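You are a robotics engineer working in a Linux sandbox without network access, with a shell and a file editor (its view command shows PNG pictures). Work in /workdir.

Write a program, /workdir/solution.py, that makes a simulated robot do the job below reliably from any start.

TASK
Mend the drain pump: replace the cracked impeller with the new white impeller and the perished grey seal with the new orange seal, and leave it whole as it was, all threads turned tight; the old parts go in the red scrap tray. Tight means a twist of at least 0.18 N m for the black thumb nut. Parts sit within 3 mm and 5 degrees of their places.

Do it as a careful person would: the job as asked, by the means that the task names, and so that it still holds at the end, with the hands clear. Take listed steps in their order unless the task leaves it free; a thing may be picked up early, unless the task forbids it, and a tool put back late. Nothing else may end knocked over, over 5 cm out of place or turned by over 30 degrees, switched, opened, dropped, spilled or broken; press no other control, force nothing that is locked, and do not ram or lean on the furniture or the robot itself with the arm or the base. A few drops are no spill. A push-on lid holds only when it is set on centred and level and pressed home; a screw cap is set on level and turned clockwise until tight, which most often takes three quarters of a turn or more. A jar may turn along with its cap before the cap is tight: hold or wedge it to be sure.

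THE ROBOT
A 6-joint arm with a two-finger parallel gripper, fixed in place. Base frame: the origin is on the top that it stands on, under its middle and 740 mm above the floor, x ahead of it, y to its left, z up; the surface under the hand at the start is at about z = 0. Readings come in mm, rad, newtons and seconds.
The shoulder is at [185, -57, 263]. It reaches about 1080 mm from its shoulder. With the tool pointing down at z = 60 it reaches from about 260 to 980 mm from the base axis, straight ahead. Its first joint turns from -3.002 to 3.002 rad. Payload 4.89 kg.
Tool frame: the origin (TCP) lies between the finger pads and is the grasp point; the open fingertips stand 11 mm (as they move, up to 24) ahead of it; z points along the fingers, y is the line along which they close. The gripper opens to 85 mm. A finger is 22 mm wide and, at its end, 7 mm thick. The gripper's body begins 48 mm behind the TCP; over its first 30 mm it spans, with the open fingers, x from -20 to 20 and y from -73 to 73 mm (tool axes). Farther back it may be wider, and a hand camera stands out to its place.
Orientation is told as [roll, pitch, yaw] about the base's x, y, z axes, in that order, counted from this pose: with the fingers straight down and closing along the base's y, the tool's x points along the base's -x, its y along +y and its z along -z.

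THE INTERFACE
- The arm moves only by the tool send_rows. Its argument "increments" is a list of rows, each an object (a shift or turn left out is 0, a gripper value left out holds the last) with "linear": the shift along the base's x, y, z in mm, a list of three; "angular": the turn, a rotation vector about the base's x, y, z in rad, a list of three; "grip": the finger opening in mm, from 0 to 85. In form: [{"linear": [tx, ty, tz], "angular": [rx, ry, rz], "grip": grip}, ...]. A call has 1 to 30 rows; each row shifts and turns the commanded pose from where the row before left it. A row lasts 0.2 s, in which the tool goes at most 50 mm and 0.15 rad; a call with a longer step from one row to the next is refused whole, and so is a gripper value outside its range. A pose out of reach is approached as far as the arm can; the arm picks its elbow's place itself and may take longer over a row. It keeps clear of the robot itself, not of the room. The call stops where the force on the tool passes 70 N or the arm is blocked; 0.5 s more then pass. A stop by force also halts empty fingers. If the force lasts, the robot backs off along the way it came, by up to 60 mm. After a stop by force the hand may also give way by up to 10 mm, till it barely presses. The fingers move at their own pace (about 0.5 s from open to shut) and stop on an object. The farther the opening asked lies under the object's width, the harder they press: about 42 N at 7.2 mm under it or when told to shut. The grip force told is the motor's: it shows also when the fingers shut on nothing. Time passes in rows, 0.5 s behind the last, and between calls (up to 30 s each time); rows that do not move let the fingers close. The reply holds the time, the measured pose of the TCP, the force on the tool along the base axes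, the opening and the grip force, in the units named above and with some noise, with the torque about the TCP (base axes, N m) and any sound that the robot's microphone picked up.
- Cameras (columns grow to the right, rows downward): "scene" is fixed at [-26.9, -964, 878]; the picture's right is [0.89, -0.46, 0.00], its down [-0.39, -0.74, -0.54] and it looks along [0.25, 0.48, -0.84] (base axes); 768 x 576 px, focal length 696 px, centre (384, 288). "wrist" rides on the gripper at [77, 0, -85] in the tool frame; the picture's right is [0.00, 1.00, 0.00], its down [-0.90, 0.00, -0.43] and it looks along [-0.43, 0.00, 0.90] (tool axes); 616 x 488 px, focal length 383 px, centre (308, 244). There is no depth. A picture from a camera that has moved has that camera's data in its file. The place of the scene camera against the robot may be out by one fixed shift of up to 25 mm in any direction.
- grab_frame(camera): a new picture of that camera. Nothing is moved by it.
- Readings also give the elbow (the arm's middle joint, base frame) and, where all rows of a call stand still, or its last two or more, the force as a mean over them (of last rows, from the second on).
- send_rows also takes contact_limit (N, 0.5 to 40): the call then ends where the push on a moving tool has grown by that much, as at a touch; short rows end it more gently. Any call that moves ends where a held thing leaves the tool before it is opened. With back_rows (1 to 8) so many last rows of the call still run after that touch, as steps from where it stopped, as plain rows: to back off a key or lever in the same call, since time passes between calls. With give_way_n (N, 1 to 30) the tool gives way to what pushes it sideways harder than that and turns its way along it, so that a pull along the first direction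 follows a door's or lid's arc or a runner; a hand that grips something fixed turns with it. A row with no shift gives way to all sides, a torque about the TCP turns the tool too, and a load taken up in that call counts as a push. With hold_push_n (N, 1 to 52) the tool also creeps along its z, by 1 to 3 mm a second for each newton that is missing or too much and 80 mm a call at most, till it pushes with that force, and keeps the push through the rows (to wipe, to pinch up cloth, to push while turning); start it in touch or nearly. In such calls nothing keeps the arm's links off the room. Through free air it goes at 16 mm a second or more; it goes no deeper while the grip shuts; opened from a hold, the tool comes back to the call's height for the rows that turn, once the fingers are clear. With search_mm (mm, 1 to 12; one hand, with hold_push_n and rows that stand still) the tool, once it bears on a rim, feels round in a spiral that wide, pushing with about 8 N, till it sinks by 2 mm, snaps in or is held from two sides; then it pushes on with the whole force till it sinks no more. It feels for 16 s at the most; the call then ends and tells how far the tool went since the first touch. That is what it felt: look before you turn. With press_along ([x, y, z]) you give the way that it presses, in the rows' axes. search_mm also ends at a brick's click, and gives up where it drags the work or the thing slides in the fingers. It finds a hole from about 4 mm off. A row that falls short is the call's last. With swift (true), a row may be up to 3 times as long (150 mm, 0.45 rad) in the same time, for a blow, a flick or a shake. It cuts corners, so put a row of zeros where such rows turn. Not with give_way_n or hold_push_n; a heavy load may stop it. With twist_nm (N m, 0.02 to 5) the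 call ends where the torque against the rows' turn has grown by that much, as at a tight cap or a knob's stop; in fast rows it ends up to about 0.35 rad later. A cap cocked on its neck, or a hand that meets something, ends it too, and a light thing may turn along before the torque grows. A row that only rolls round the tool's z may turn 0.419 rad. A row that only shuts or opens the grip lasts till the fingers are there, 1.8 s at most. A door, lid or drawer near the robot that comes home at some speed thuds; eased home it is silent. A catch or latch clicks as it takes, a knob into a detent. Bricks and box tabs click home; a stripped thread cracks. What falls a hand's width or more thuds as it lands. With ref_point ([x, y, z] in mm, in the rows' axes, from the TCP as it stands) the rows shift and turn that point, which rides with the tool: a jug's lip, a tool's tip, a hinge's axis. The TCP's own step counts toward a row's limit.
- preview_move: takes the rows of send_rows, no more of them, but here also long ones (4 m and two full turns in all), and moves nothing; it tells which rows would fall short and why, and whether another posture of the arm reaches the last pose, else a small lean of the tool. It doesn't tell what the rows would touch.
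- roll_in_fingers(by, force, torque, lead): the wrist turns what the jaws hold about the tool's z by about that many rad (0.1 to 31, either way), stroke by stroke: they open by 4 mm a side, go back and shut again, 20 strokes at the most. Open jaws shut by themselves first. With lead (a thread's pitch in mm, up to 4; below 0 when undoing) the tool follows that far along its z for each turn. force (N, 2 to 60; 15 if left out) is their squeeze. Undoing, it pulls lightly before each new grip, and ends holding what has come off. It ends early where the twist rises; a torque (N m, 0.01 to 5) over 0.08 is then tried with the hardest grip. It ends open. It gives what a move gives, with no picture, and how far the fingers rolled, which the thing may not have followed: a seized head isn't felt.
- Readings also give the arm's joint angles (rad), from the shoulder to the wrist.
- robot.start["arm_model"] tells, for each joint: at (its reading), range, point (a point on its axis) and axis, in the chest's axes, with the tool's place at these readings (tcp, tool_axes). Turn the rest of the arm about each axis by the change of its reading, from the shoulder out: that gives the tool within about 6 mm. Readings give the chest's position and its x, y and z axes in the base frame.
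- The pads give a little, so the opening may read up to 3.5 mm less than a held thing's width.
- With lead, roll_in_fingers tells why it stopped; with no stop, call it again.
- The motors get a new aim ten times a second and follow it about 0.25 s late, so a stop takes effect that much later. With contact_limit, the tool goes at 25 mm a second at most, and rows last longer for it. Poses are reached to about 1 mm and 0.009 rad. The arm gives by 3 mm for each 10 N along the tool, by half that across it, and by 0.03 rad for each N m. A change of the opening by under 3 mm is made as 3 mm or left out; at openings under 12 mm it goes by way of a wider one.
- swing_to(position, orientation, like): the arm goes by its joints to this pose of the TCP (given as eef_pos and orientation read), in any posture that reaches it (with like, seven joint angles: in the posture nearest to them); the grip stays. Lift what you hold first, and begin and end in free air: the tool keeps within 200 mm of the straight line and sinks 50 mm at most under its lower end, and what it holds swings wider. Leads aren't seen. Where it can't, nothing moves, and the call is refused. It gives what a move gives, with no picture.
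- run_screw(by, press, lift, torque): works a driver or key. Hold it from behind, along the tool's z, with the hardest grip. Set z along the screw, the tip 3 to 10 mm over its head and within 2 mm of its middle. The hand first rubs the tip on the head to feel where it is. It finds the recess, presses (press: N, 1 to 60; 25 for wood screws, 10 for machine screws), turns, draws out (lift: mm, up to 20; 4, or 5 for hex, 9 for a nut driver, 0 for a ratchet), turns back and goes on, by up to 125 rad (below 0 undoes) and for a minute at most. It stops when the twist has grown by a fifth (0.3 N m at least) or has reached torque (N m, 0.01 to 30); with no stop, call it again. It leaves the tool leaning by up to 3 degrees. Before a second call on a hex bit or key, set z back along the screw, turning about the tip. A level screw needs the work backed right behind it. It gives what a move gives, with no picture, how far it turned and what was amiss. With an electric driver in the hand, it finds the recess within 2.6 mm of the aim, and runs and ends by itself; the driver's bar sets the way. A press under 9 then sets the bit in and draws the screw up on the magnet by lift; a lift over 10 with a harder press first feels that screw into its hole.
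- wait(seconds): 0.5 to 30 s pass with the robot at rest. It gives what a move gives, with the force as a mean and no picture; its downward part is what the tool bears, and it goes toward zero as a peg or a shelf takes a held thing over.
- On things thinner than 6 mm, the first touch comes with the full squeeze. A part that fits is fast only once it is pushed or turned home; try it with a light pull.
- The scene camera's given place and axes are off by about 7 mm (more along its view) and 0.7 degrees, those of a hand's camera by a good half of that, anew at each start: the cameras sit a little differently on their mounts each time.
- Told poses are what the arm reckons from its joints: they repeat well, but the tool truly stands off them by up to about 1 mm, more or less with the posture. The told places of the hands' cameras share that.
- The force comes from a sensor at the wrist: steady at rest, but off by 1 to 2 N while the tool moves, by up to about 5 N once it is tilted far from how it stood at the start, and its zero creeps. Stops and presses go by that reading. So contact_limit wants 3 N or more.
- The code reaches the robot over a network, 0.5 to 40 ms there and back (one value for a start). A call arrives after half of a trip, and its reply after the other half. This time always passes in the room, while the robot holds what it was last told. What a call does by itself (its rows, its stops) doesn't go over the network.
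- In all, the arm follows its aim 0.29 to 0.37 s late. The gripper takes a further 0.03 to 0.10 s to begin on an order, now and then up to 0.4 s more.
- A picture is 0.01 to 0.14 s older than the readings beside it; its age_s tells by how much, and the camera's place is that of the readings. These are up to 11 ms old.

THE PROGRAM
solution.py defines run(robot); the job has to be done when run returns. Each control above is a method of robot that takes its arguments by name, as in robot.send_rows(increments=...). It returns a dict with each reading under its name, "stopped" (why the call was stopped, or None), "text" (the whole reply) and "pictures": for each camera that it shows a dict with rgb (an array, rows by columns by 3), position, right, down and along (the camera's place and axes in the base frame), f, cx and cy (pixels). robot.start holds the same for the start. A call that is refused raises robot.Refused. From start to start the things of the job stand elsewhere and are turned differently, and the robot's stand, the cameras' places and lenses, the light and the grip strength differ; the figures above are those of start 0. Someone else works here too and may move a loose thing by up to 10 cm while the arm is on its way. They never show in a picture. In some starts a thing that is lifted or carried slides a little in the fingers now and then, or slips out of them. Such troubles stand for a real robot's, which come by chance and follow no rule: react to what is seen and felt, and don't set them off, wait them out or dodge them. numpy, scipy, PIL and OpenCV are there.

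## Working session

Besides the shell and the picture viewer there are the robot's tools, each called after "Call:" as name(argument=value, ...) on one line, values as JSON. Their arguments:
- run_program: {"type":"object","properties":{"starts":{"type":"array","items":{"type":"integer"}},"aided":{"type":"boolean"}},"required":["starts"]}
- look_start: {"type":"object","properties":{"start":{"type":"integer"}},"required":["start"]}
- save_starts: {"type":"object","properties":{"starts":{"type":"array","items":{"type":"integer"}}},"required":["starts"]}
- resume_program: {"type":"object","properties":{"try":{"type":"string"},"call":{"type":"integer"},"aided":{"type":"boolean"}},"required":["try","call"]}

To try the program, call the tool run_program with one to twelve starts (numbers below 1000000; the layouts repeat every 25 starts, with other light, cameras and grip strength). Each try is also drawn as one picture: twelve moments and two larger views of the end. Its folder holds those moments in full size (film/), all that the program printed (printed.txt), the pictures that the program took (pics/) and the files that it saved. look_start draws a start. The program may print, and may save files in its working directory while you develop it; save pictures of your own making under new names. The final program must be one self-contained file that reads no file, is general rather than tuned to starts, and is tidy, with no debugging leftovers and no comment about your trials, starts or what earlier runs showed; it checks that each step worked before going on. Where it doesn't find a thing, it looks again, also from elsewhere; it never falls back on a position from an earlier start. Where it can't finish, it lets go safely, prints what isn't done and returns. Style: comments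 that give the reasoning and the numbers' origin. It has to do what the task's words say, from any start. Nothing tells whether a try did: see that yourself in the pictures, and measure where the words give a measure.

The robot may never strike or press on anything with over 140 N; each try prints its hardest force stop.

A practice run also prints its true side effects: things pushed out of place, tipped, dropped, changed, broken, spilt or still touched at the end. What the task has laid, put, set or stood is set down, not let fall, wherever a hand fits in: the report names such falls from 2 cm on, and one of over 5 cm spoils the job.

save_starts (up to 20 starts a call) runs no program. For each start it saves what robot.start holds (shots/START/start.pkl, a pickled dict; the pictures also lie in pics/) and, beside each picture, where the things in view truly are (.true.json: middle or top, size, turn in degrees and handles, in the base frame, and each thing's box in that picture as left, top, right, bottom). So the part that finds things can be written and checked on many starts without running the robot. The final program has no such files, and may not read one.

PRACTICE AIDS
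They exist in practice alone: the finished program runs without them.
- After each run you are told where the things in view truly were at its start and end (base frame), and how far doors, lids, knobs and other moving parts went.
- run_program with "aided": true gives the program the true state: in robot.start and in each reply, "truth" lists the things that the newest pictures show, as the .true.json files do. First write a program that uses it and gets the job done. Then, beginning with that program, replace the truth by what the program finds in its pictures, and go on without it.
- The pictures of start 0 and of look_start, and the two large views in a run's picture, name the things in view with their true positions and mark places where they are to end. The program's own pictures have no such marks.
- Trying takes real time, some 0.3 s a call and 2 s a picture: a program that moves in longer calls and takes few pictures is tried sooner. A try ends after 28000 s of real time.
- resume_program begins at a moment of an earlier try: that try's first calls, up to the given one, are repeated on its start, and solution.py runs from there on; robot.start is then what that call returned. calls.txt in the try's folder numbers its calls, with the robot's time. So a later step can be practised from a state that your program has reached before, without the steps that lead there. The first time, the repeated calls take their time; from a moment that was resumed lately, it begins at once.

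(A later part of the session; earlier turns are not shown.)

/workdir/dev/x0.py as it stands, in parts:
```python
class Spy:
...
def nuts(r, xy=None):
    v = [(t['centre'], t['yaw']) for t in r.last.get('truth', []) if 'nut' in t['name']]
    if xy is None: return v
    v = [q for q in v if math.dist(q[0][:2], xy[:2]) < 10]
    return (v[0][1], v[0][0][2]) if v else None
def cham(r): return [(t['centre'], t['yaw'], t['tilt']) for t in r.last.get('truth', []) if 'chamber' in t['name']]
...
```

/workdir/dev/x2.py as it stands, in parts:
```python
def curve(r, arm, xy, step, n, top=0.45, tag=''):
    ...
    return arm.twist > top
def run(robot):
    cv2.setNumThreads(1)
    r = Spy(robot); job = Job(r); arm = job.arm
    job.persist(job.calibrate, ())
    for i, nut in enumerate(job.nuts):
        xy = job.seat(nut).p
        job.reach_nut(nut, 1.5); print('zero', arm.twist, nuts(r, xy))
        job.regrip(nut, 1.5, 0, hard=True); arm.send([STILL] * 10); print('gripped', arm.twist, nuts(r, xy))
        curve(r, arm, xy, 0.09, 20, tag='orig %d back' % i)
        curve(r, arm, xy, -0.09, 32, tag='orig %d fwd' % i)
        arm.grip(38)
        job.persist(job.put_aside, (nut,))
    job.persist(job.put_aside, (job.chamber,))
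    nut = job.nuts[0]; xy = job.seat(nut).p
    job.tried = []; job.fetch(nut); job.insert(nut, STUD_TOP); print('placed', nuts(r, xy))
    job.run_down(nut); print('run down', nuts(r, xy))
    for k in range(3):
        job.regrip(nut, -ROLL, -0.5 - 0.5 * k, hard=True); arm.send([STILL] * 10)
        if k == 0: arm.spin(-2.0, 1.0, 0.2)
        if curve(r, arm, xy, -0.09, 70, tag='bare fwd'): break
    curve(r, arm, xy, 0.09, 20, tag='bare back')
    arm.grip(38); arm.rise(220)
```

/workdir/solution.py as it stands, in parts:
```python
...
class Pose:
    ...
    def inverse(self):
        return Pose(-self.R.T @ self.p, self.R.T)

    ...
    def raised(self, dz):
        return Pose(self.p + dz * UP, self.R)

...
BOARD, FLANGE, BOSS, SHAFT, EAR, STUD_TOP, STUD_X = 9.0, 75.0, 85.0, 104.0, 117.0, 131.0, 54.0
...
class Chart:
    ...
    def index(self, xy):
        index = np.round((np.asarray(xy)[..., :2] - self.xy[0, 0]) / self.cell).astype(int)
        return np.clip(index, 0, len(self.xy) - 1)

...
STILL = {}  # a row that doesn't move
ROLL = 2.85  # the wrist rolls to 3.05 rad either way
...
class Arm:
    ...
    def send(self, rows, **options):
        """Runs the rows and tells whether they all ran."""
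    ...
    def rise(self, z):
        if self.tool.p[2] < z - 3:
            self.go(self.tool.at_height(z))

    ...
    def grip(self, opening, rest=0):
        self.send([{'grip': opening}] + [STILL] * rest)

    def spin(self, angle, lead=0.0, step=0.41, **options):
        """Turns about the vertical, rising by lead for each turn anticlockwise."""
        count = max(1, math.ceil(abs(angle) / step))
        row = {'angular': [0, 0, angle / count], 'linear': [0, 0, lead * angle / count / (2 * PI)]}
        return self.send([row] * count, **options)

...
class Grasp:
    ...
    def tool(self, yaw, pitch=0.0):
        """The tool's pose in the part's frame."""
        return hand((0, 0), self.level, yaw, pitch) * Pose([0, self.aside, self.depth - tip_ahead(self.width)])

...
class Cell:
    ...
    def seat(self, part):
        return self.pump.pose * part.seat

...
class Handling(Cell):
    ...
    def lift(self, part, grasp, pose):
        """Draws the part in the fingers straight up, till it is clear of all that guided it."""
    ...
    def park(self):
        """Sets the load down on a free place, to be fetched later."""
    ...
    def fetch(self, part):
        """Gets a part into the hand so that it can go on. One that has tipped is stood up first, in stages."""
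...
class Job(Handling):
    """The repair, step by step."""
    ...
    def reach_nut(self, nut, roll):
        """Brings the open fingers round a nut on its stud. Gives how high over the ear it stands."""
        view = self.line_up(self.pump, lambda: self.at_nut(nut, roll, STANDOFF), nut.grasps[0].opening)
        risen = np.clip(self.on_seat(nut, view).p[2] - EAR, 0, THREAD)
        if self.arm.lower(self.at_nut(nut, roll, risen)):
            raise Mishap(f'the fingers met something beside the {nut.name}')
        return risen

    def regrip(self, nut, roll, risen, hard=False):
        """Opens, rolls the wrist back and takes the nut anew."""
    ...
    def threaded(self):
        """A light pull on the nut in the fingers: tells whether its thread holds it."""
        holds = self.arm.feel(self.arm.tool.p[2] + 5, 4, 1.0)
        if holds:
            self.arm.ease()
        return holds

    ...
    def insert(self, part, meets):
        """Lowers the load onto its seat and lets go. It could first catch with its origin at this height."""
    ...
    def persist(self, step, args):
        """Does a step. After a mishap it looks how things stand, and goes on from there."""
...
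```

Call:
resume_program(try="027_start46", call=493, aided=true)

```text
start 46: the program ran to its end; ended at 1136 s after 180 calls; force stops 0; side effects: none; picture: runs/032_start46/film.png
truly, at the start (base frame, mm): pump motor middle [325.0, -413.0, 70.0], turned -94.0 degrees; new orange seal middle [338.0, -198.0, 15.0], turned 42.0 degrees; grey pump chamber middle [312.0, -412.0, 110.0], turned -94.0 degrees; new white impeller middle [156.0, -445.0, 21.0], turned 16.0 degrees; black thumb nut middle [329.0, -359.0, 126.0], turned -94.0 degrees; black thumb nut middle [322.0, -467.0, 126.0], turned -94.0 degrees; tray top [255.0, -664.0, 13.0], turned -86.0 degrees; drain pump leaflet middle [573.0, -425.0, 133.0], turned -84.0 degrees
truly, at the end (base frame, mm): pump motor middle [326.0, -413.0, 70.0], turned -94.0 degrees; grey pump chamber middle [313.0, -412.0, 110.0], turned -94.0 degrees; new white impeller middle [326.0, -413.0, 100.0], turned -4.0 degrees; black thumb nut middle [329.0, -359.0, 126.0], turned 69.0 degrees; black thumb nut middle [322.0, -467.0, 126.0], turned 174.0 degrees; cracked impeller middle [259.0, -702.0, 25.0], turned -90.0 degrees; perished grey seal middle [254.0, -637.0, 19.0], turned -120.0 degrees; tray top [255.0, -664.0, 13.0], turned -86.0 degrees; pump repair board middle [292.0, -451.0, 5.0], turned -86.0 degrees; drain pump leaflet middle [573.0, -425.0, 133.0], turned -84.0 degrees; red scrap tray middle [255.0, -664.0, 23.0], turned -86.0 degrees
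start [([329.0, -359.0, 127.0], -65.0), ([322.0, -467.0, 127.0], 53.0)] [([313.0, -412.0, 110.0], -94.0, 0)]
snug first thumb nut () 236/176:-0.10! -> [([329.0, -359.0, 127.0], -65.0), ([322.0, -467.0, 126.0], 176.0)] [([313.0, -413.0, 110.0], -94.0, 0)]
snug second thumb nut () 152/143:-0.05! -> [([329.0, -359.0, 126.0], 143.0), ([322.0, -467.0, 126.0], 176.0)] [([313.0, -413.0, 110.0], -94.0, 0)]
wrench first thumb nut (0.2,) 3/176:0.30 -> [([329.0, -359.0, 126.0], 143.0), ([322.0, -467.0, 126.0], 176.0)] [([313.0, -413.0, 110.0], -94.0, 0)]
wrench second thumb nut (0.2,) 4/139:0.07 7/135:-0.01 11/131:0.02 15/127:0.10 19/123:0.12 23/119:0.14 27/115:0.09 31/111:0.12 35/106:0.15 39/102:0.21 43/98:0.19 47/94:0.20 51/91:0.24 -> [([329.0, -359.0, 126.0], 91.0), ([322.0, -467.0, 126.0], 176.0)] [([313.0, -412.0, 110.0], -94.0, 0)]
wrench first thumb nut (0.33,) 3/175:0.39 -> [([329.0, -359.0, 126.0], 91.0), ([322.0, -467.0, 126.0], 175.0)] [([313.0, -412.0, 110.0], -94.0, 0)]
wrench second thumb nut (0.33,) 3/87:0.32 7/84:0.25 11/80:0.39 -> [([329.0, -359.0, 126.0], 80.0), ([322.0, -467.0, 126.0], 175.0)] [([313.0, -412.0, 110.0], -94.0, 0)]
wrench first thumb nut (0.33,) 2/175:0.40 -> [([329.0, -359.0, 126.0], 80.0), ([322.0, -467.0, 126.0], 175.0)] [([313.0, -412.0, 110.0], -94.0, 0)]
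waited [([329.0, -359.0, 126.0], 80.0), ([322.0, -467.0, 126.0], 175.0)]
waited [([329.0, -359.0, 126.0], 80.0), ([322.0, -467.0, 126.0], 175.0)]
waited [([329.0, -359.0, 126.0], 80.0), ([322.0, -467.0, 126.0], 175.0)]
waited [([329.0, -359.0, 126.0], 80.0), ([322.0, -467.0, 126.0], 175.0)]
gripped 0.13 (80.0, 126.0)
0 fwd z 126.0 80:0.31 80:0.18 80:0.16 80:0.22 80:0.15 80:0.10 80:0.18 79:0.25 79:0.31 79:0.42 77:0.46 76:0.39 74:0.44 73:0.39 72:0.46 70:0.48 69:0.53 [([313.0, -412.0, 110.0], -94.0, 0)]
gripped -0.1 (175.0, 126.0)
1 fwd z 126.0 175:0.15 175:0.24 175:0.34 175:0.37 175:0.50 174:0.44 174:0.59 [([313.0, -412.0, 110.0], -94.0, 0)]
```

```bash
cd /workdir; python3 - <<'E'
s=open('dev/x2.py').read(); c=s[:s.index('def run(')]
open('dev/x4.py','w').write(c+'''
def run(robot):
    cv2.setNumThreads(1)
    r = Spy(robot); job = Job(r); arm = job.arm
    job.spot = lambda *a: True
    job.persist(job.calibrate, ())
    print('start', nuts(r), cham(r))
    for i, nut in enumerate(job.nuts[::-1]):
        xy = job.seat(nut).p
        job.reach_nut(nut, -ROLL)
        job.regrip(nut, -ROLL, -1, hard=True)
        arm.spin(-2.0, 1.0, 0.2)
        curve(r, arm, xy, -0.08, 60, top=0.55, tag='%s fwd' % nut.name)
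        arm.grip(38)
    arm.rise(220)
''')
E
cat src/[a-g]_*.py dev/x0.py dev/x4.py > solution.py
```

```text
(no output)
```

Call:
resume_program(try="027_start46", call=493, aided=true)

```text
start 46: the program ran to its end; ended at 948 s after 124 calls; force stops 0; side effects: none; picture: runs/033_start46/film.png
truly, at the start (base frame, mm): pump motor middle [325.0, -413.0, 70.0], turned -94.0 degrees; new orange seal middle [338.0, -198.0, 15.0], turned 42.0 degrees; grey pump chamber middle [312.0, -412.0, 110.0], turned -94.0 degrees; new white impeller middle [156.0, -445.0, 21.0], turned 16.0 degrees; black thumb nut middle [329.0, -359.0, 126.0], turned -94.0 degrees; black thumb nut middle [322.0, -467.0, 126.0], turned -94.0 degrees; tray top [255.0, -664.0, 13.0], turned -86.0 degrees; drain pump leaflet middle [573.0, -425.0, 133.0], turned -84.0 degrees
truly, at the end (base frame, mm): pump motor middle [326.0, -413.0, 70.0], turned -94.0 degrees; new orange seal middle [326.0, -413.0, 81.0], turned 30.0 degrees; grey pump chamber middle [313.0, -412.0, 110.0], turned -94.0 degrees; new white impeller middle [326.0, -413.0, 100.0], turned -4.0 degrees; black thumb nut middle [329.0, -359.0, 126.0], turned 10.0 degrees; black thumb nut middle [322.0, -466.0, 126.0], turned -163.0 degrees; cracked impeller middle [258.0, -702.0, 25.0], turned -90.0 degrees; perished grey seal middle [254.0, -637.0, 19.0], turned -120.0 degrees; tray top [255.0, -664.0, 13.0], turned -86.0 degrees; pump repair board middle [292.0, -451.0, 5.0], turned -86.0 degrees; drain pump leaflet middle [573.0, -425.0, 133.0], turned -84.0 degrees; red scrap tray middle [255.0, -664.0, 23.0], turned -86.0 degrees
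start [([329.0, -359.0, 127.0], -65.0), ([322.0, -467.0, 127.0], 53.0)] [([313.0, -412.0, 110.0], -94.0, 0)]
second thumb nut fwd z 126.0 176:0.03 171:0.02 166:0.03 162:0.03 157:0.03 153:0.02 148:0.02 143:0.03 139:0.03 134:0.03 129:0.02 125:0.03 120:0.03 115:0.03 111:0.03 106:0.03 101:0.02 97:0.04 92:0.03 87:0.03 83:0.03 78:0.03 74:0.04 69:0.03 64:0.07 60:0.10 55:0.11 50:0.12 46:0.15 41:0.19 37:0.17 33:0.24 28:0.30 24:0.40 21:0.40 19:0.44 18:0.37 17:0.29 17:0.24 17:0.16 16:0.36 15:0.39 13:0.43 12:0.33 11:0.24 10:0.29 10:-0.02 [([313.0, -412.0, 110.0], -93.0, 0)]
first thumb nut fwd z 126.0 -66:0.18 -70:0.14 -75:0.22 -79:0.15 -84:0.24 -88:0.17 -93:0.20 -97:0.16 -101:0.21 -106:0.17 -110:0.26 -114:0.24 -119:0.25 -123:0.26 -127:0.24 -131:0.19 -136:0.32 -140:0.26 -141:0.33 -142:0.13 -142:0.12 -142:0.34 -145:0.41 -150:0.30 -154:0.39 -158:0.46 -162:0.46 -163:0.57 [([313.0, -412.0, 110.0], -94.0, 0)]
```

```bash
cd /workdir; for s in 1 2 3; do echo == $s; cat runs/030_start$s/printed.txt | cut -c1-900; done; echo; cat dev/x1.py; cut -c1-200 runs/029_start25/printed.txt | head -90
```

```text
== 1
zero 0.0 (-72.0, 126.0)
gripped -0.04 (-72.0, 126.0)
orig 0 back z 126.0 -67:-0.12 -61:-0.06 -56:-0.05 -51:-0.06 -46:-0.04 -40:-0.04 -35:-0.05 -30:-0.03 -25:-0.02 -20:-0.03 -15:-0.04 -10:-0.04 -4:-0.04 1:-0.04 6:-0.03 11:-0.03 16:-0.04 22:-0.04 27:-0.03 32:-0.03 [([254.0, -445.0, 110.0], -72.0, 0)]
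orig 0 fwd z 126.0 27:0.02 22:0.02 17:0.01 12:0.01 7:0.02 1:0.00 -4:0.01 -9:0.02 -14:0.00 -19:0.01 -24:0.03 -29:0.01 -34:0.02 -40:0.03 -45:0.02 -50:0.04 -55:0.02 -60:0.07 -65:0.06 -69:0.09 -74:0.19 -74:0.12 -77:0.24 -81:0.29 -85:0.31 -90:0.39 -94:0.48 [([254.0, -445.0, 110.0], -72.0, 0)]
zero -0.01 (-72.0, 126.0)
gripped -0.03 (-72.0, 126.0)
orig 1 back z 126.0 -67:-0.04 -61:-0.05 -56:-0.04 -51:-0.03 -46:-0.04 -40:-0.02 -35:-0.01 -30:-0.03 -25:-0.04 -20:-0.02 -14:-0.04 -9:-0.05 -4:-0.04 1:0.00 6:-0.01 12:-0.03 17:-0.03 22:-0.01 27:-0.03 33:-0.03 [([254.0, -445.0, 110.0], -72.0, 0)]
orig 1 fwd z 126.0 28:0.00 22:0.00 17:0.00 12:0.01 7:0.00 2:-0.01 -3:0.00 -9:0.01 -14:-0.01 -19:0.00 -24:-0.01 -29:0.02 -34:0.01 -39:0.01 -44:0.01 -49:0.01 -55:0.01 -60:0.02 -65:0.03 -70:0.02 -75:0.01 -80:0.02 -85:0.02 -90:0.02 -95:0.02 -100:0.02 -105:0.02 -110:0.02 -115:0.01 -121:0.02 -126:0.01 -131:0.02 [([254.0, -445.0, 111.0], -71.0, 1)]
placed (17.0, 132.0)
run down (-176.0, 127.0)
bare fwd z 127.0 66:-0.01 61:-0.02 56:0.00 51:-0.02 46:0.00 41:-0.02 36:0.00 31:0.01 26:0.01 21:0.00 15:0.02 10:0.01 6:0.01 0:0.00 -5:0.00 -10:0.01 -15:0.00 -20:0.02 -25:0.02 -30:0.01 -35:0.01 -41:0.02 -46:0.01 -51:-0.01 -56:-0.02 -61:0.00 -66:0.01 -71:0.00 -76:0.00 -81:-0.04 -86:-0.02 -91:0.02 -97:0.00 -102:0.02 -107:0.02 -112:0.01 -117:0.01 -122:0.01 -127:0.01 -132:0.01 -138:0.00 -143:0.01 [([94.0, -602.0, 35.0], -90.0, 0)]
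bare fwd z 126.0 -148:0.01 -153:0.01 -158:0.01 -163:0.01 -168:0.01 -173:0.01 -179:0.00 176:0.01 171:0.01 166:0.00 161:0.00 156:0.00 151:0.00 146:0.02 141:0.01 136:0.00 131:0.01 125:-0.01 120:0.02 115:0.00 110:0.02 105:0.01 100:-0.03 94:0.01 89:0.02 84:0.01 79:0.01 74:0.02 68:0.01 63:0.02 58:-0.01 53:0.02 48:-0.02 43:0.04 38:0.04 33:0.13 28:0.13 23:0.21 18:0.21 16:0.58 [([94.0, -602.0, 35.0], -90.0, 0)]
bare back z 126.0 19:-0.25 24:-0.19 28:-0.15 34:-0.12 38:-0.08 44:-0.05 49:-0.04 54:0.01 59:-0.06 64:-0.03 69:-0.04 75:-0.02 80:-0.03 85:-0.04 90:-0.04 95:-0.05 101:-0.03 106:-0.02 111:-0.03 116:-0.03 [([94.0, -602.0, 35.0], -90.0, 0)]
== 2
zero 0.02 (-60.0, 126.0)
gripped -0.01 (-60.0, 126.0)
orig 0 back z 126.0 -55:-0.13 -50:-0.08 -45:-0.03 -40:-0.05 -34:-0.03 -29:-0.04 -24:-0.03 -19:-0.02 -14:-0.02 -9:-0.04 -4:-0.03 2:-0.02 7:-0.03 12:-0.02 17:-0.03 23:-0.02 28:-0.03 33:-0.02 38:-0.04 43:-0.03 [([280.0, -557.0, 110.0], -60.0, 0)]
orig 0 fwd z 126.0 38:0.02 33:0.04 28:0.01 23:0.03 18:0.02 13:0.02 7:0.02 2:0.03 -3:0.03 -8:0.04 -13:0.02 -18:0.03 -24:0.03 -29:0.03 -34:0.06 -39:0.06 -44:0.09 -49:0.10 -54:0.16 -59:0.20 -64:0.18 -69:0.27 -74:0.36 -78:0.42 -82:0.54 [([281.0, -557.0, 110.0], -60.0, 0)]
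zero 0.0 (-60.0, 126.0)
gripped 0.02 (-61.0, 126.0)
orig 1 back z 126.0 -56:-0.02 -51:-0.01 -46:0.00 -41:-0.02 -36:-0.01 -30:-0.01 -25:0.00 -20:-0.01 -15:-0.01 -10:-0.02 -5:-0.02 0:-0.01 5:-0.02 10:-0.01 15:-0.03 21:-0.03 26:-0.01 31:0.01 36:0.00 41:-0.01 [([280.0, -557.0, 110.0], -60.0, 0)]
orig 1 fwd z 126.0 36:0.03 31:0.01 26:0.04 20:0.01 15:0.02 10:0.03 5:0.03 0:0.02 -5:0.02 -11:0.00 -16:0.02 -21:0.02 -26:0.03 -31:0.01 -36:0.03 -42:-0.01 -47:0.00 -52:0.02 -57:0.04 -62:0.03 -67:0.03 -72:-0.01 -78:0.02 -83:0.02 -88:0.02 -93:0.02 -98:0.03 -103:0.03 -108:0.01 -114:0.03 -119:-0.01 -124:0.03 [([280.0, -557.0, 111.0], -59.0, 1)]
placed (74.0, 132.0)
run down (-123.0, 127.0)
bare fwd z 127.0 118:0.03 113:0.03 108:0.04 102:0.02 97:0.03 92:0.01 87:0.01 82:0.03 77:0.03 72:0.03 67:0.01 62:0.01 57:0.02 51:0.00 46:0.03 41:0.02 36:0.03 31:0.01 26:0.03 21:0.03 16:0.02 10:0.02 5:0.02 0:0.02 -5:0.03 -10:0.01 -15:0.03 -20:0.01 -26:0.01 -30:0.02 -36:0.02 -41:0.04 -45:0.01 -51:0.00 -56:0.03 -61:0.01 -66:0.02 -71:0.02 -76:0.01 -81:0.02 -86:0.04 -91:0.03 [([380.0, -271.0, 44.0], 0.0, 0)]
bare fwd z 126.0 -96:0.02 -101:0.02 -106:0.04 -111:0.04 -117:0.03 -122:0.04 -127:0.04 -132:0.02 -137:0.04 -142:0.04 -147:0.05 -152:0.02 -158:-0.01 -163:0.03 -168:0.01 -172:0.03 -177:0.02 177:0.06 172:0.03 167:0.04 162:-0.01 157:0.03 152:0.04 147:0.01 142:0.02 137:0.03 132:0.03 127:0.03 122:0.03 117:0.03 112:0.02 107:0.04 102:0.04 97:0.06 92:0.10 87:0.14 82:0.20 81:0.16 77:0.24 72:0.27 72:0.44 72:0.54 [([380.0, -271.0, 44.0], 0.0, 0)]
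bare back z 126.0 76:-0.24 81:-0.21 85:-0.13 90:-0.09 96:-0.07 101:-0.02 106:0.00 111:0.02 116:0.00 121:-0.02 126:-0.02 131:-0.01 137:-0.03 142:-0.01 147:0.00 152:0.00 157:0.00 162:-0.02 167:-0.01 172:0.00 [([380.0, -271.0, 44.0], 0.0, 0)]
== 3
zero 0.0 (-108.0, 126.0)
gripped 0.0 (-108.0, 126.0)
orig 0 back z 126.0 -103:-0.11 -98:-0.08 -92:-0.06 -87:-0.05 -82:-0.01 -77:-0.03 -72:-0.04 -67:-0.02 -61:-0.03 -56:-0.02 -51:-0.02 -46:-0.03 -41:-0.03 -36:-0.03 -30:-0.02 -25:-0.02 -20:-0.03 -15:-0.04 -10:-0.02 -4:-0.03 [([253.0, -500.0, 110.0], -108.0, 0)]
orig 0 fwd z 126.0 -9:0.03 -14:0.01 -19:0.03 -25:0.03 -30:0.03 -35:0.03 -40:0.04 -45:0.02 -50:0.04 -56:0.03 -61:0.04 -66:0.04 -71:0.04 -76:0.04 -81:0.05 -87:0.06 -91:0.06 -97:0.07 -102:0.10 -106:0.17 -111:0.22 -114:0.18 -114:0.16 -116:0.32 -120:0.38 -124:0.47 [([253.0, -500.0, 110.0], -108.0, 0)]
zero 0.01 (-108.0, 126.0)
gripped 0.01 (-108.0, 126.0)
orig 1 back z 126.0 -103:-0.03 -98:-0.03 -92:-0.03 -87:-0.03 -82:-0.03 -77:-0.02 -72:-0.03 -67:-0.02 -61:-0.02 -56:-0.03 -51:-0.03 -46:-0.02 -41:-0.02 -35:-0.03 -30:-0.03 -25:-0.03 -20:-0.01 -15:-0.03 -10:-0.03 -5:-0.04 [([253.0, -500.0, 110.0], -108.0, 0)]
orig 1 fwd z 126.0 -10:0.03 -15:0.02 -20:0.04 -25:0.02 -30:0.02 -35:0.02 -40:0.02 -46:0.02 -51:0.02 -56:0.03 -61:0.02 -66:0.03 -71:0.04 -76:0.02 -82:0.03 -87:0.04 -92:0.03 -97:0.03 -102:0.03 -107:0.03 -113:0.04 -118:0.04 -123:0.03 -128:0.03 -133:0.04 -139:0.03 -144:0.03 -149:0.03 -154:0.04 -159:0.03 -164:0.01 -169:0.04 [([254.0, -499.0, 111.0], -107.0, 1)]
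placed (150.0, 132.0)
run down (-10.0, 127.0)
bare fwd z 126.0 -130:-0.01 -135:0.02 -140:0.01 -145:0.01 -150:0.02 -155:0.03 -160:0.02 -165:-0.03 -170:0.03 -176:0.03 180:0.02 175:0.03 169:0.10 165:0.14 160:0.19 155:0.23 150:0.24 148:0.22 148:0.11 148:0.47 [([32.0, -552.0, 35.0], -90.0, 0)]
bare back z 126.0 152:-0.26 157:-0.23 162:-0.18 167:-0.13 172:-0.07 178:-0.04 -177:-0.04 -172:-0.04 -167:-0.04 -162:-0.03 -157:-0.04 -152:-0.05 -147:-0.01 -141:0.00 -136:-0.03 -131:-0.04 -126:-0.02 -121:-0.04 -116:-0.05 -111:-0.04 [([32.0, -552.0, 35.0], -90.0, 0)]

def run(robot):
    r = Spy(robot); arm = Arm(r)
    A, B = np.array([258.8, -524.7]), np.array([233.1, -420.4])
    to_nut(arm, B, -2.85); say(r, arm, B, 'B')
    for lim in (0.05, 0.08, 0.11, 0.14, 0.17, 0.2, 0.23, 0.26, 0.3, 0.35, 0.4):
        for k in range(5):
            arm.spin(-0.6, 1.0, 0.02, twist_nm=lim); say(r, arm, B, 'lim %.2f' % lim)
            if arm.stopped: break
        arm.send([STILL] * 12); say(r, arm, B, '   rest')
    to_nut(arm, A, -2.85); say(r, arm, A, 'A')
    arm.spin(-3.2, 1.0, 0.2); say(r, arm, A, 'A')
    for k in range(22):
        arm.spin(-0.08, 1.0, 0.04); say(r, arm, A, 'step')
        if arm.twist < -0.4: break
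    for k in range(16):
        arm.spin(0.1, 1.0, 0.05); say(r, arm, A, 'back')
    arm.grip(38)
B          roll -163.3 nut (45.0, 127.0) Tz  0.04 T [0.01, -0.01] F [ 0.8 -0.2  0.5] g26.8  [([232.0, -471.0, 110.0], -93.0, 0)]
lim 0.05   roll -129.0 nut (11.0, 126.0) Tz  0.05 T [0.06, -0.04] F [-0.3 -0.2  0.4] g26.8  [([232.0, -471.0, 110.0], -93.0, 0)]
lim 0.05   roll  -94.8 nut (-23.0, 126.0) Tz  0.03 T [0.1, -0.02] F [-0.1 -0.6  0.5] g26.8  [([232.0, -471.0, 110.0], -93.0, 0)]
lim 0.05   roll  -60.3 nut (-58.0, 126.0) Tz  0.05 T [0.07, 0.01] F [-0.1 -0.8 -0.4] g26.8  [([232.0, -471.0, 110.0], -93.0, 0)]
lim 0.05   roll  -25.7 nut (-93.0, 126.0) Tz  0.06 T [0.01, -0.04] F [-0.3 -0.5 -3.3] g26.8  [([232.0, -471.0, 110.0], -93.0, 0)]
lim 0.05   roll    8.8 nut (-127.0, 126.0) Tz  0.04 T [-0.04, -0.07] F [-0.5 -0.1 -3.5] g26.8  [([232.0, -471.0, 110.0], -93.0, 0)]
   rest    roll    8.8 nut (-127.0, 126.0) Tz  0.06 T [-0.01, -0.05] F [-0.3 -0.4 -3.4] g26.8  [([232.0, -471.0, 110.0], -93.0, 0)]
lim 0.08   roll   43.1 nut (-161.0, 126.0) Tz  0.06 T [0.08, -0.07] F [-0.5 -0.9 -3.6] g26.8  [([232.0, -471.0, 110.0], -93.0, 0)]
lim 0.08   roll   68.0 nut (174.0, 126.0) Tz  0.03 T [0.14, -0.06] F [-0.5  0.7  0.2] g26.8 in row 23: the t [([232.0, -471.0, 110.0], -93.0, 0)]
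   rest    roll   68.0 nut (174.0, 126.0) Tz  0.03 T [0.13, -0.08] F [-0.4 -0.2  0.9] g26.8  [([232.0, -471.0, 110.0], -93.0, 0)]
lim 0.11   roll   69.4 nut (172.0, 126.0) Tz -0.01 T [0.05, -0.03] F [-0.3 -0.1  1. ] g26.8 in row 3: the to [([232.0, -471.0, 110.0], -93.0, 0)]
   rest    roll   69.3 nut (172.0, 126.0) Tz  0.03 T [0.05, -0.08] F [-0.5 -0.3  0.3] g26.8  [([232.0, -471.0, 110.0], -93.0, 0)]
lim 0.14   roll   72.4 nut (169.0, 126.0) Tz  0.00 T [0.08, -0.01] F [ 0.  -0.5  0.2] g26.8 in row 4: the to [([232.0, -471.0, 110.0], -93.0, 0)]
   rest    roll   72.3 nut (169.0, 126.0) Tz  0.01 T [0.1, -0.01] F [-0.  -0.6  0.3] g26.8  [([232.0, -471.0, 110.0], -93.0, 0)]
lim 0.17   roll   81.6 nut (160.0, 126.0) Tz -0.07 T [0.0, -0.04] F [-0.1  0.   0.1] g26.8 in row 10: the t [([232.0, -471.0, 110.0], -93.0, 0)]
   rest    roll   81.4 nut (160.0, 126.0) Tz  0.01 T [-0.01, 0.01] F [-0.1  0.2  0.3] g26.8  [([232.0, -471.0, 110.0], -93.0, 0)]
lim 0.20   roll   82.6 nut (159.0, 126.0) Tz  0.00 T [-0.01, -0.01] F [-0.2  0.4  0.6] g26.8 in row 3: the to [([232.0, -471.0, 110.0], -93.0, 0)]
   rest    roll   82.5 nut (159.0, 126.0) Tz  0.03 T [-0.01, -0.04] F [-0.2  0.   0.2] g26.8  [([232.0, -471.0, 110.0], -93.0, 0)]
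lim 0.23   roll   83.9 nut (158.0, 126.0) Tz  0.00 T [0.01, -0.04] F [-0.3  0.1  0.2] g26.8 in row 3: the to [([232.0, -471.0, 110.0], -93.0, 0)]
   rest    roll   83.9 nut (158.0, 126.0) Tz  0.00 T [0.02, -0.02] F [-0.  -0.   0.3] g26.8  [([232.0, -471.0, 110.0], -93.0, 0)]
lim 0.26   roll   85.4 nut (156.0, 126.0) Tz -0.02 T [0.05, -0.02] F [ 0.  -0.3  0.6] g26.8 in row 4: the to [([232.0, -471.0, 110.0], -93.0, 0)]
   rest    roll   85.3 nut (156.0, 126.0) Tz  0.05 T [0.03, -0.02] F [-0.1 -0.3  0.6] g26.8  [([232.0, -471.0, 110.0], -93.0, 0)]
lim 0.30   roll   87.2 nut (155.0, 126.0) Tz -0.11 T [0.04, 0.0] F [ 0.1 -0.3  0.1] g26.8 in row 4: the to [([232.0, -471.0, 110.0], -93.0, 0)]
   rest    roll   86.8 nut (155.0, 126.0) Tz  0.02 T [0.04, 0.01] F [ 0.  -0.2  0.2] g26.8  [([232.0, -471.0, 110.0], -93.0, 0)]
lim 0.35   roll  102.3 nut (140.0, 126.0) Tz -0.06 T [0.01, -0.01] F [ 0.3 -0.6  0. ] g26.8 in row 15: the t [([232.0, -471.0, 110.0], -93.0, 0)]
   rest    roll  102.0 nut (140.0, 126.0) Tz  0.00 T [0.02, -0.04] F [-0.3 -0.2  0.2] g26.8  [([232.0, -471.0, 110.0], -93.0, 0)]
lim 0.40   roll  108.0 nut (134.0, 126.0) Tz -0.09 T [0.01, -0.04] F [-0.4 -0.4  0.3] g26.8 in row 7: the to [([232.0, -471.0, 110.0], -93.0, 0)]
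   rest    roll  107.7 nut (135.0, 126.0) Tz -0.02 T [0.01, -0.05] F [-0.3 -0.3  0.4] g26.8  [([232.0, -471.0, 110.0], -93.0, 0)]
A          roll -163.1 nut (-47.0, 127.0) Tz  0.03 T [0.02, -0.08] F [ 2.3 -0.9  1. ] g26.8  [([232.0, -471.0, 110.0], -93.0, 0)]
A          roll   20.2 nut (130.0, 126.0) Tz  0.22 T [0.03, -0.04] F [ 3.  -4.6  0.4] g26.8  [([232.0, -471.0, 110.0], -93.0, 0)]
step       roll   24.9 nut (125.0, 126.0) Tz  0.23 T [0.09, 0.05] F [-0.3 -3.4  0.6] g26.8  [([232.0, -471.0, 110.0], -93.0, 0)]
step       roll   29.4 nut (121.0, 126.0) Tz  0.22 T [0.11, -0.07] F [-0.5 -2.9  0. ] g26.8  [([232.0, -471.0, 110.0], -93.0, 0)]
step       roll   33.8 nut (116.0, 126.0) Tz  0.27 T [0.14, 0.24] F [ 0.6 -3.6  0.4] g26.8  [([232.0, -471.0, 110.0], -93.0, 0)]
step       roll   38.3 nut (112.0, 126.0) Tz  0.30 T [0.11, 0.07] F [ 0.4 -4.4  0.4] g26.8  [([232.0, -471.0, 110.0], -93.0, 0)]
step       roll   43.1 nut (107.0, 126.0) Tz  0.30 T [-0.01, 0.02] F [ 0.1 -4.   0.2] g26.8  [([232.0, -471.0, 110.0], -93.0, 0)]
step       roll   47.3 nut (103.0, 126.0) Tz  0.29 T [-0.02, 0.03] F [ 0.  -4.3  0. ] g26.8  [([232.0, -471.0, 110.0], -93.0, 0)]
step       roll   52.0 nut (99.0, 126.0) Tz  0.35 T [0.13, 0.0] F [ 0.1 -4.   0.2] g26.8  [([232.0, -471.0, 110.0], -93.0, 0)]
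step       roll   56.3 nut (98.0, 126.0) Tz  0.48 T [0.01, -0.09] F [-0.9  0.   0.5] g26.8  [([232.0, -471.0, 110.0], -93.0, 0)]
step       roll   60.8 nut (98.0, 126.0) Tz  0.39 T [-0.03, -0.02] F [-0.4  0.5  0. ] g26.8  [([232.0, -471.0, 110.0], -93.0, 0)]
step       roll   65.8 nut (98.0, 126.0) Tz  0.25 T [0.1, 0.01] F [-0.1  0.1  1.1] g26.8  [([232.0, -471.0, 110.0], -93.0, 0)]
step       roll   70.4 nut (98.0, 126.0) Tz  0.20 T [-0.02, -0.05] F [-0.3  0.2  0.3] g26.4  [([232.0, -471.0, 110.0], -93.0, 0)]
step       roll   74.6 nut (98.0, 126.0) Tz  0.49 T [0.08, -0.01] F [-0.4  0.2  1.2] g26.0  [([232.0, -471.0, 110.0], -93.0, 0)]
step       roll   78.5 nut (98.0, 126.0) Tz  0.69 T [-0.15, -0.09] F [ 2.4 -1.1  0.5] g26.4  [([232.0, -471.0, 110.0], -93.0, 0)]
step       roll   83.6 nut (98.0, 126.0) Tz  0.52 T [0.0, 0.0] F [-0.3  1.1  1.7] g26.8  [([232.0, -471.0, 110.0], -93.0, 0)]
step       roll   88.4 nut (98.0, 126.0) Tz  0.25 T [-0.29, -0.01] F [-1.1  0.   0.3] g26.8  [([232.0, -471.0, 110.0], -93.0, 0)]
step       roll   93.2 nut (98.0, 126.0) Tz  0.28 T [-0.11, -0.01] F [ 0.2 -0.6  0. ] g26.8  [([232.0, -471.0, 110.0], -93.0, 0)]
step       roll   97.9 nut (98.0, 126.0) Tz  0.18 T [0.16, -0.05] F [-0.3 -0.2  0.5] g26.4  [([232.0, -471.0, 110.0], -93.0, 0)]
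step       roll  102.2 nut (98.0, 126.0) Tz  0.24 T [-0.07, -0.04] F [-0.2 -0.5  0.6] g26.0  [([232.0, -471.0, 110.0], -93.0, 0)]
step       roll  106.5 nut (98.0, 126.0) Tz  0.59 T [0.09, -0.03] F [-0.1 -0.5  0.4] g26.4  [([232.0, -471.0, 110.0], -93.0, 0)]
step       roll  110.8 nut (98.0, 126.0) Tz  0.60 T [0.06, -0.06] F [ 0.6 -0.3  0.6] g26.8  [([232.0, -471.0, 110.0], -93.0, 0)]
step       roll  115.7 nut (98.0, 126.0) Tz  0.49 T [0.11, -0.03] F [-0.2 -0.3  0.4] g26.8  [([232.0, -471.0, 110.0], -93.0, 0)]
step       roll  120.5 nut (98.0, 126.0) Tz  0.39 T [0.0, -0.01] F [-0.3 -0.3  0.6] g26.8  [([232.0, -471.0, 110.0], -93.0, 0)]
back       roll  115.8 nut (103.0, 126.0) Tz -0.21 T [-0.28, -0.04] F [-0.3  0.6  0.5] g26.8  [([232.0, -471.0, 110.0], -93.0, 0)]
back       roll  110.0 nut (108.0, 126.0) Tz -0.19 T [-0.29, 0.0] F [-0.1 -0.5 -0.1] g26.8  [([232.0, -471.0, 110.0], -93.0, 0)]
back       roll  104.3 nut (114.0, 126.0) Tz -0.16 T [0.18, -0.01] F [-0.1  1.8  0.1] g26.8  [([232.0, -471.0, 110.0], -93.0, 0)]
back       roll   98.5 nut (119.0, 126.0) Tz -0.17 T [0.09, -0.09] F [ 0.  -2.1  0.2] g26.8  [([232.0, -471.0, 110.0], -93.0, 0)]
back       roll   92.6 nut (125.0, 126.0) Tz -0.11 T [0.33, -0.03] F [-0.2  1.2  0.2] g26.8  [([232.0, -471.0, 110.0], -93.0, 0)]
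back       roll   87.1 nut (130.0, 126.0) Tz -0.08 T [0.32, 0.01] F [ 0.2 -0.7  0.4] g26.8  [([232.0, -471.0, 110.0], -93.0, 0)]
back       roll   81.5 nut (136.0, 126.0) Tz -0.04 T [0.1, 0.01] F [-0.2  2.   0.6] g26.8  [([232.0, -471.0, 110.0], -93.0, 0)]
back       roll   75.5 nut (142.0, 126.0) Tz -0.12 T [-0.04, -0.04] F [-0.1 -0.2  0.6] g26.8  [([232.0, -471.0, 110.0], -93.0, 0)]
back       roll   70.0 nut (147.0, 126.0) Tz -0.10 T [0.09, -0.04] F [-0.1 -0.2 -0.1] g26.8  [([232.0, -471.0, 110.0], -93.0, 0)]
back       roll   64.0 nut (153.0, 126.0) Tz -0.07 T [-0.11, -0.01] F [ 0.1 -0.2  0. ] g26.8  [([232.0, -471.0, 110.0], -93.0, 0)]
back       roll   58.1 nut (159.0, 126.0) Tz  0.02 T [-0.01, 0.0] F [0.1 0.1 0.2] g26.8  [([232.0, -471.0, 110.0], -93.0, 0)]
back       roll   52.6 nut (165.0, 126.0) Tz -0.06 T [0.03, -0.09] F [-0.7  0.7  3.3] g26.8  [([232.0, -471.0, 110.0], -93.0, 0)]
back       roll   47.1 nut (170.0, 126.0) Tz -0.05 T [0.03, -0.03] F [-0.3  0.6  3.2] g26.8  [([232.0, -471.0, 110.0], -93.0, 0)]
back       roll   41.1 nut (176.0, 126.0) Tz -0.06 T [0.01, -0.03] F [-0.2  0.7  3.4] g26.8  [([232.0, -471.0, 110.0], -93.0, 0)]
back       roll   35.4 nut (-178.0, 126.0) Tz -0.07 T [0.06, -0.04] F [-0.1  0.4  3.4] g26.8  [([232.0, -471.0, 110.0], -93.0, 0)]
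back       roll   29.9 nut (-172.0, 126.0) Tz -0.07 T [0.03, -0.06] F [-0.5  0.4  3.1] g26.8  [([232.0, -471.0, 110.0], -93.0, 0)]
```

```bash
cd /workdir; cat > dev/x5.py <<'E'
class Track:
    """cumulative true nut angle (deg, anticlockwise +), and where the rounded z flips"""
    def __init__(s, r, job, nut):
        s.r, s.job, s.nut, s.xy = r, job, nut, job.seat(nut).p
        s.yaw, s.z = nuts(r, s.xy); s.a = 0.0; s.out = []
    def upd(s, expect):
        q = nuts(s.r, s.xy)
        d = expect + (q[0] - s.yaw - expect + 180) % 360 - 180
        if q[1] != s.z: s.out.append('[z %d>%d at %d..%d]' % (s.z, q[1], s.a, s.a + d))
        s.a += d; s.yaw, s.z = q
    def turn(s, deg, step=10, risen=0, hard=False, top=0.45, push=0):
        arm = s.job.arm; sg = np.sign(deg); goal = s.a + deg
        for _ in range(400):
            if (goal - s.a) * sg < 2: break
            st = math.radians(min(step, abs(goal - s.a)))
            if arm.opening > 30 or abs(arm.roll - sg * 0.1) > 2.9 and arm.roll * sg < 0:
                s.job.regrip(s.nut, sg * ROLL, s.z - 126, hard=hard); s.upd(0)
                if push: arm.send([{'linear': [0, 0, -push]}, STILL, STILL]); s.out.append('F%.1f' % arm.force[2]); push = 0
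            st = min(st, abs(-sg * 2.9 - arm.roll))
            arm.spin(sg * st, 1.0, 0.41 if step > 20 else 0.09); s.upd(sg * math.degrees(st))
            if abs(arm.twist) > 0.09: s.out.append('%d:%.2f' % (s.a, arm.twist))
            if arm.twist > top: break
    def say(s, tag):
        print(tag, 'a', s.a, 'z', s.z, ' '.join(s.out), cham(s.r), flush=True); s.out = []
def run(robot):
    cv2.setNumThreads(1)
    r = Spy(robot); job = Job(r); arm = job.arm
    job.persist(job.calibrate, ())
    A, B = job.nuts
    job.reach_nut(A, ROLL); t = Track(r, job, A)
    t.turn(100, 100, hard=True); t.turn(200, 8); t.say('A first')
    t.turn(5 * 360 + 100 - t.a, 300); t.say('A far')
    for k in range(40):
        t.turn(20, 10)
        if not job.threaded(): break
    t.say('A free')
    arm.grip(0); held = arm.tool.inverse() * job.seat(A).raised(6 + 5)
    job.lift(A, A.grasps[0], arm.tool * held); job.tried = []; job.park()
    job.reach_nut(B, -ROLL); t = Track(r, job, B)
    t.turn(-700, 6, hard=True); t.say('B forward')
    arm.grip(38)
    job.persist(job.put_aside, (B,))
    job.persist(job.put_aside, (job.chamber,))
    for nut, push in ((A, 0), (B, 4)):
        job.tried = []; job.fetch(nut); job.insert(nut, STUD_TOP)
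        job.reach_nut(nut, -ROLL); t = Track(r, job, nut)
        t.turn(-300, 8, push=push); t.say('start push %g' % push)
        t.turn(-5 * 360 - 60 - t.a, 300); t.say('down'); arm.grip(38)
        t.turn(-500, 6, hard=True); t.say('end'); arm.grip(38)
    arm.grip(38); arm.rise(220)
E
cat src/[a-g]_*.py dev/x0.py dev/x5.py > solution.py
```

```text
(no output)
```

Call:
run_program(starts=[0,1], aided=true)

```text
start 0: the program ran to its end; ended at 887 s after 625 calls; force stops 0; side effects: none; picture: runs/034_start0/film.png
truly, at the start (base frame, mm): pump motor middle [246.0, -473.0, 70.0], turned -76.0 degrees; new orange seal middle [366.0, -293.0, 15.0], turned -47.0 degrees; grey pump chamber middle [233.0, -476.0, 110.0], turned -76.0 degrees; new white impeller middle [128.0, -357.0, 21.0], turned -79.0 degrees; black thumb nut middle [233.0, -420.0, 126.0], turned -76.0 degrees; black thumb nut middle [259.0, -525.0, 126.0], turned -76.0 degrees; tray top [192.0, -734.0, 13.0], turned -94.0 degrees
truly, at the end (base frame, mm): pump motor middle [246.0, -472.0, 70.0], turned -76.0 degrees; new orange seal middle [366.0, -293.0, 15.0], turned -47.0 degrees; grey pump chamber middle [514.0, -201.0, 35.0], turned 0.0 degrees; new white impeller middle [128.0, -356.0, 21.0], turned -79.0 degrees; black thumb nut middle [233.0, -419.0, 126.0], turned -172.0 degrees; black thumb nut middle [259.0, -524.0, 126.0], turned 33.0 degrees; cracked impeller middle [246.0, -472.0, 100.0], turned -76.0 degrees; perished grey seal middle [246.0, -472.0, 81.0], turned -76.0 degrees; tray top [192.0, -734.0, 13.0], turned -94.0 degrees; pump repair board middle [257.0, -528.0, 5.0], turned -94.0 degrees; drain pump leaflet middle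 [527.0, -518.0, 133.0], turned -94.0 degrees; red scrap tray middle [192.0, -734.0, 23.0], turned -94.0 degrees
A first a 299.0 z 127.0 [z 126>127 at 195..203] [([233.0, -476.0, 110.0], -76.0, 0)]
A far a 1900.0 z 131.0 [z 127>128 at 326..626] [z 128>129 at 655..955] [z 129>130 at 985..1285] [z 130>131 at 1614..1644] [([233.0, -476.0, 110.0], -76.0, 0)]
A free a 2180.0 z 132.0 [z 131>132 at 1989..1999] [([233.0, -476.0, 110.0], -76.0, 0)]
B forward a -204.0 z 125.0 -138:0.12 -150:0.11 -156:0.15 -162:0.15 -168:0.17 -174:0.13 -180:0.16 [z 126>125 at -180..-186] -186:0.22 -192:0.23 -198:0.27 -202:0.28 -204:0.43 -204:0.29 -204:0.25 -204:0.57 [([233.0, -474.0, 111.0], -76.0, 2)]
start push 0 a -300.0 z 131.0 [z 132>131 at -167..-175] [([514.0, -201.0, 35.0], 0.0, 0)]
down a -1861.0 z 127.0 [z 131>130 at -328..-627] [z 130>129 at -657..-957] [z 129>128 at -986..-1287] [z 128>127 at -1316..-1617] [([514.0, -201.0, 35.0], 0.0, 0)]
end a -2160.0 z 126.0 [z 127>126 at -1966..-1973] -2140:0.14 -2146:0.18 -2152:0.25 -2158:0.22 -2160:0.57 [([514.0, -201.0, 35.0], 0.0, 0)]
start push 4 a -299.0 z 131.0 F11.2 [z 132>131 at -155..-163] [([514.0, -201.0, 35.0], 0.0, 0)]
down a -1860.0 z 127.0 [z 131>130 at -333..-634] [z 130>129 at -663..-963] [z 129>128 at -993..-1294] [z 128>127 at -1323..-1624] [([514.0, -201.0, 35.0], 0.0, 0)]
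end a -2161.0 z 126.0 [z 127>126 at -1969..-1974] -2139:0.10 -2145:0.18 -2151:0.24 -2157:0.27 -2161:0.45 -2161:0.53 [([514.0, -201.0, 35.0], 0.0, 0)]

start 1: the program crashed; ended at 650 s after 466 calls; force stops 0; side effects: none; picture: runs/034_start1/film.png
truly, at the start (base frame, mm): pump motor middle [267.0, -441.0, 70.0], turned -72.0 degrees; new orange seal middle [396.0, -329.0, 15.0], turned 28.0 degrees; grey pump chamber middle [254.0, -445.0, 110.0], turned -72.0 degrees; new white impeller middle [286.0, -195.0, 21.0], turned 70.0 degrees; black thumb nut middle [250.0, -390.0, 126.0], turned -72.0 degrees; black thumb nut middle [284.0, -492.0, 126.0], turned -72.0 degrees; tray top [298.0, -694.0, 13.0], turned -85.0 degrees; drain pump leaflet middle [593.0, -406.0, 133.0], turned -85.0 degrees; pump repair board middle [329.0, -481.0, 5.0], turned -85.0 degrees
truly, at the end (base frame, mm): pump motor middle [267.0, -441.0, 70.0], turned -72.0 degrees; new orange seal middle [396.0, -329.0, 15.0], turned 28.0 degrees; grey pump chamber middle [93.0, -605.0, 35.0], turned -90.0 degrees; new white impeller middle [286.0, -195.0, 21.0], turned 70.0 degrees; black thumb nut middle [439.0, -358.0, 18.0], turned -81.0 degrees; black thumb nut middle [283.0, -492.0, 126.0], turned 9.0 degrees; cracked impeller middle [267.0, -441.0, 100.0], turned -72.0 degrees; perished grey seal middle [267.0, -441.0, 81.0], turned -72.0 degrees; tray top [298.0, -694.0, 13.0], turned -85.0 degrees; pump repair board middle [329.0, -481.0, 5.0], turned -85.0 degrees; drain pump leaflet middle [593.0, -406.0, 133.0], turned -85.0 degrees; red scrap tray middle [298.0, -694.0, 23.0], turned -85.0 degrees
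A first a 299.0 z 127.0 [z 126>127 at 195..203] [([254.0, -445.0, 110.0], -72.0, 0)]
A far a 1900.0 z 131.0 [z 127>128 at 325..625] [z 128>129 at 654..954] [z 129>130 at 983..1284] [z 130>131 at 1613..1642] [([254.0, -445.0, 110.0], -72.0, 0)]
A free a 2181.0 z 132.0 [z 131>132 at 1990..2001] [([254.0, -445.0, 110.0], -72.0, 0)]
B forward a -204.0 z 125.0 -149:0.11 -155:0.10 -161:0.11 -173:0.15 -179:0.13 [z 126>125 at -179..-185] -185:0.19 -196:0.25 -199:0.22 -202:0.20 -204:0.19 -204:0.36 -204:0.67 [([253.0, -444.0, 111.0], -72.0, 2)]
start push 0 a -300.0 z 131.0 [z 132>131 at -167..-175] [([93.0, -605.0, 35.0], -90.0, 0)]
down a -1861.0 z 127.0 [z 131>130 at -329..-630] [z 130>129 at -659..-959] [z 129>128 at -988..-1289] [z 128>127 at -1318..-1618] [([93.0, -605.0, 35.0], -90.0, 0)]
end a -2159.0 z 126.0 [z 127>126 at -1963..-1969] -2143:0.12 -2148:0.15 -2155:0.20 -2159:0.38 -2159:0.58 [([93.0, -605.0, 35.0], -90.0, 0)]
Traceback (most recent call last):
  File "solution.py", line 1903, in run
    job.tried = []; job.fetch(nut); job.insert(nut, STUD_TOP)
                    ~~~~~~~~~^^^^^
  File "solution.py", line 1519, in fetch
    self.pick_up(part)
    ~~~~~~~~~~~~^^^^^^
  File "solution.py", line 1420, in pick_up
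    self.line_up(part, lambda: (part.pose * on_part).ahead(-STANDOFF), grasp.opening)
    ~~~~~~~~~~~~^^^^^^^^^^^^^^^^^^^^^^^^^^^^^^^^^^^^^^^^^^^^^^^^^^^^^^^^^^^^^^^^^^^^^
  File "solution.py", line 1336, in line_up
    raise Lost(thing)
<run_path>.Lost: the picture doesn't show the second thumb nut
```

```bash
cd /workdir; python3 - <<'E'
s=open('dev/x2.py').read(); c=s[:s.index('def run(')]
open('dev/x4.py','w').write(c+'''
def run(robot):
    cv2.setNumThreads(1)
    r = Spy(robot); job = Job(r); arm = job.arm
    job.spot = lambda *a: True
    job.persist(job.calibrate, ())
    print('start', nuts(r), cham(r))
    for i, nut in enumerate(job.nuts):
        xy = job.seat(nut).p
        job.reach_nut(nut, -ROLL)
        job.regrip(nut, -ROLL, -1, hard=True)
        arm.spin(-2.4, 1.0, 0.2)
        curve(r, arm, xy, -0.06, 54, top=(0.55, 0.9)[i], tag='%s fwd' % nut.name)
        print('heard', arm.heard)
        if i: curve(r, arm, xy, 0.06, 30, top=9, tag='%s back' % nut.name); curve(r, arm, xy, -0.06, 40, top=0.9, tag='%s fwd' % nut.name)
        arm.grip(38)
    nut = job.nuts[0]; xy = job.seat(nut).p
    job.reach_nut(nut, 0); job.regrip(nut, 0, -1, hard=True)
    curve(r, arm, xy, -0.06, 8, top=0.9, tag='%s fwd' % nut.name)
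    curve(r, arm, xy, 0.06, 30, top=9, tag='%s back' % nut.name); curve(r, arm, xy, -0.06, 40, top=0.9, tag='%s fwd' % nut.name)
    print('heard', arm.heard)
    arm.grip(38); arm.rise(220)
''')
E
cat src/[a-g]_*.py dev/x0.py dev/x4.py > solution.py
```

```text
(no output)
```

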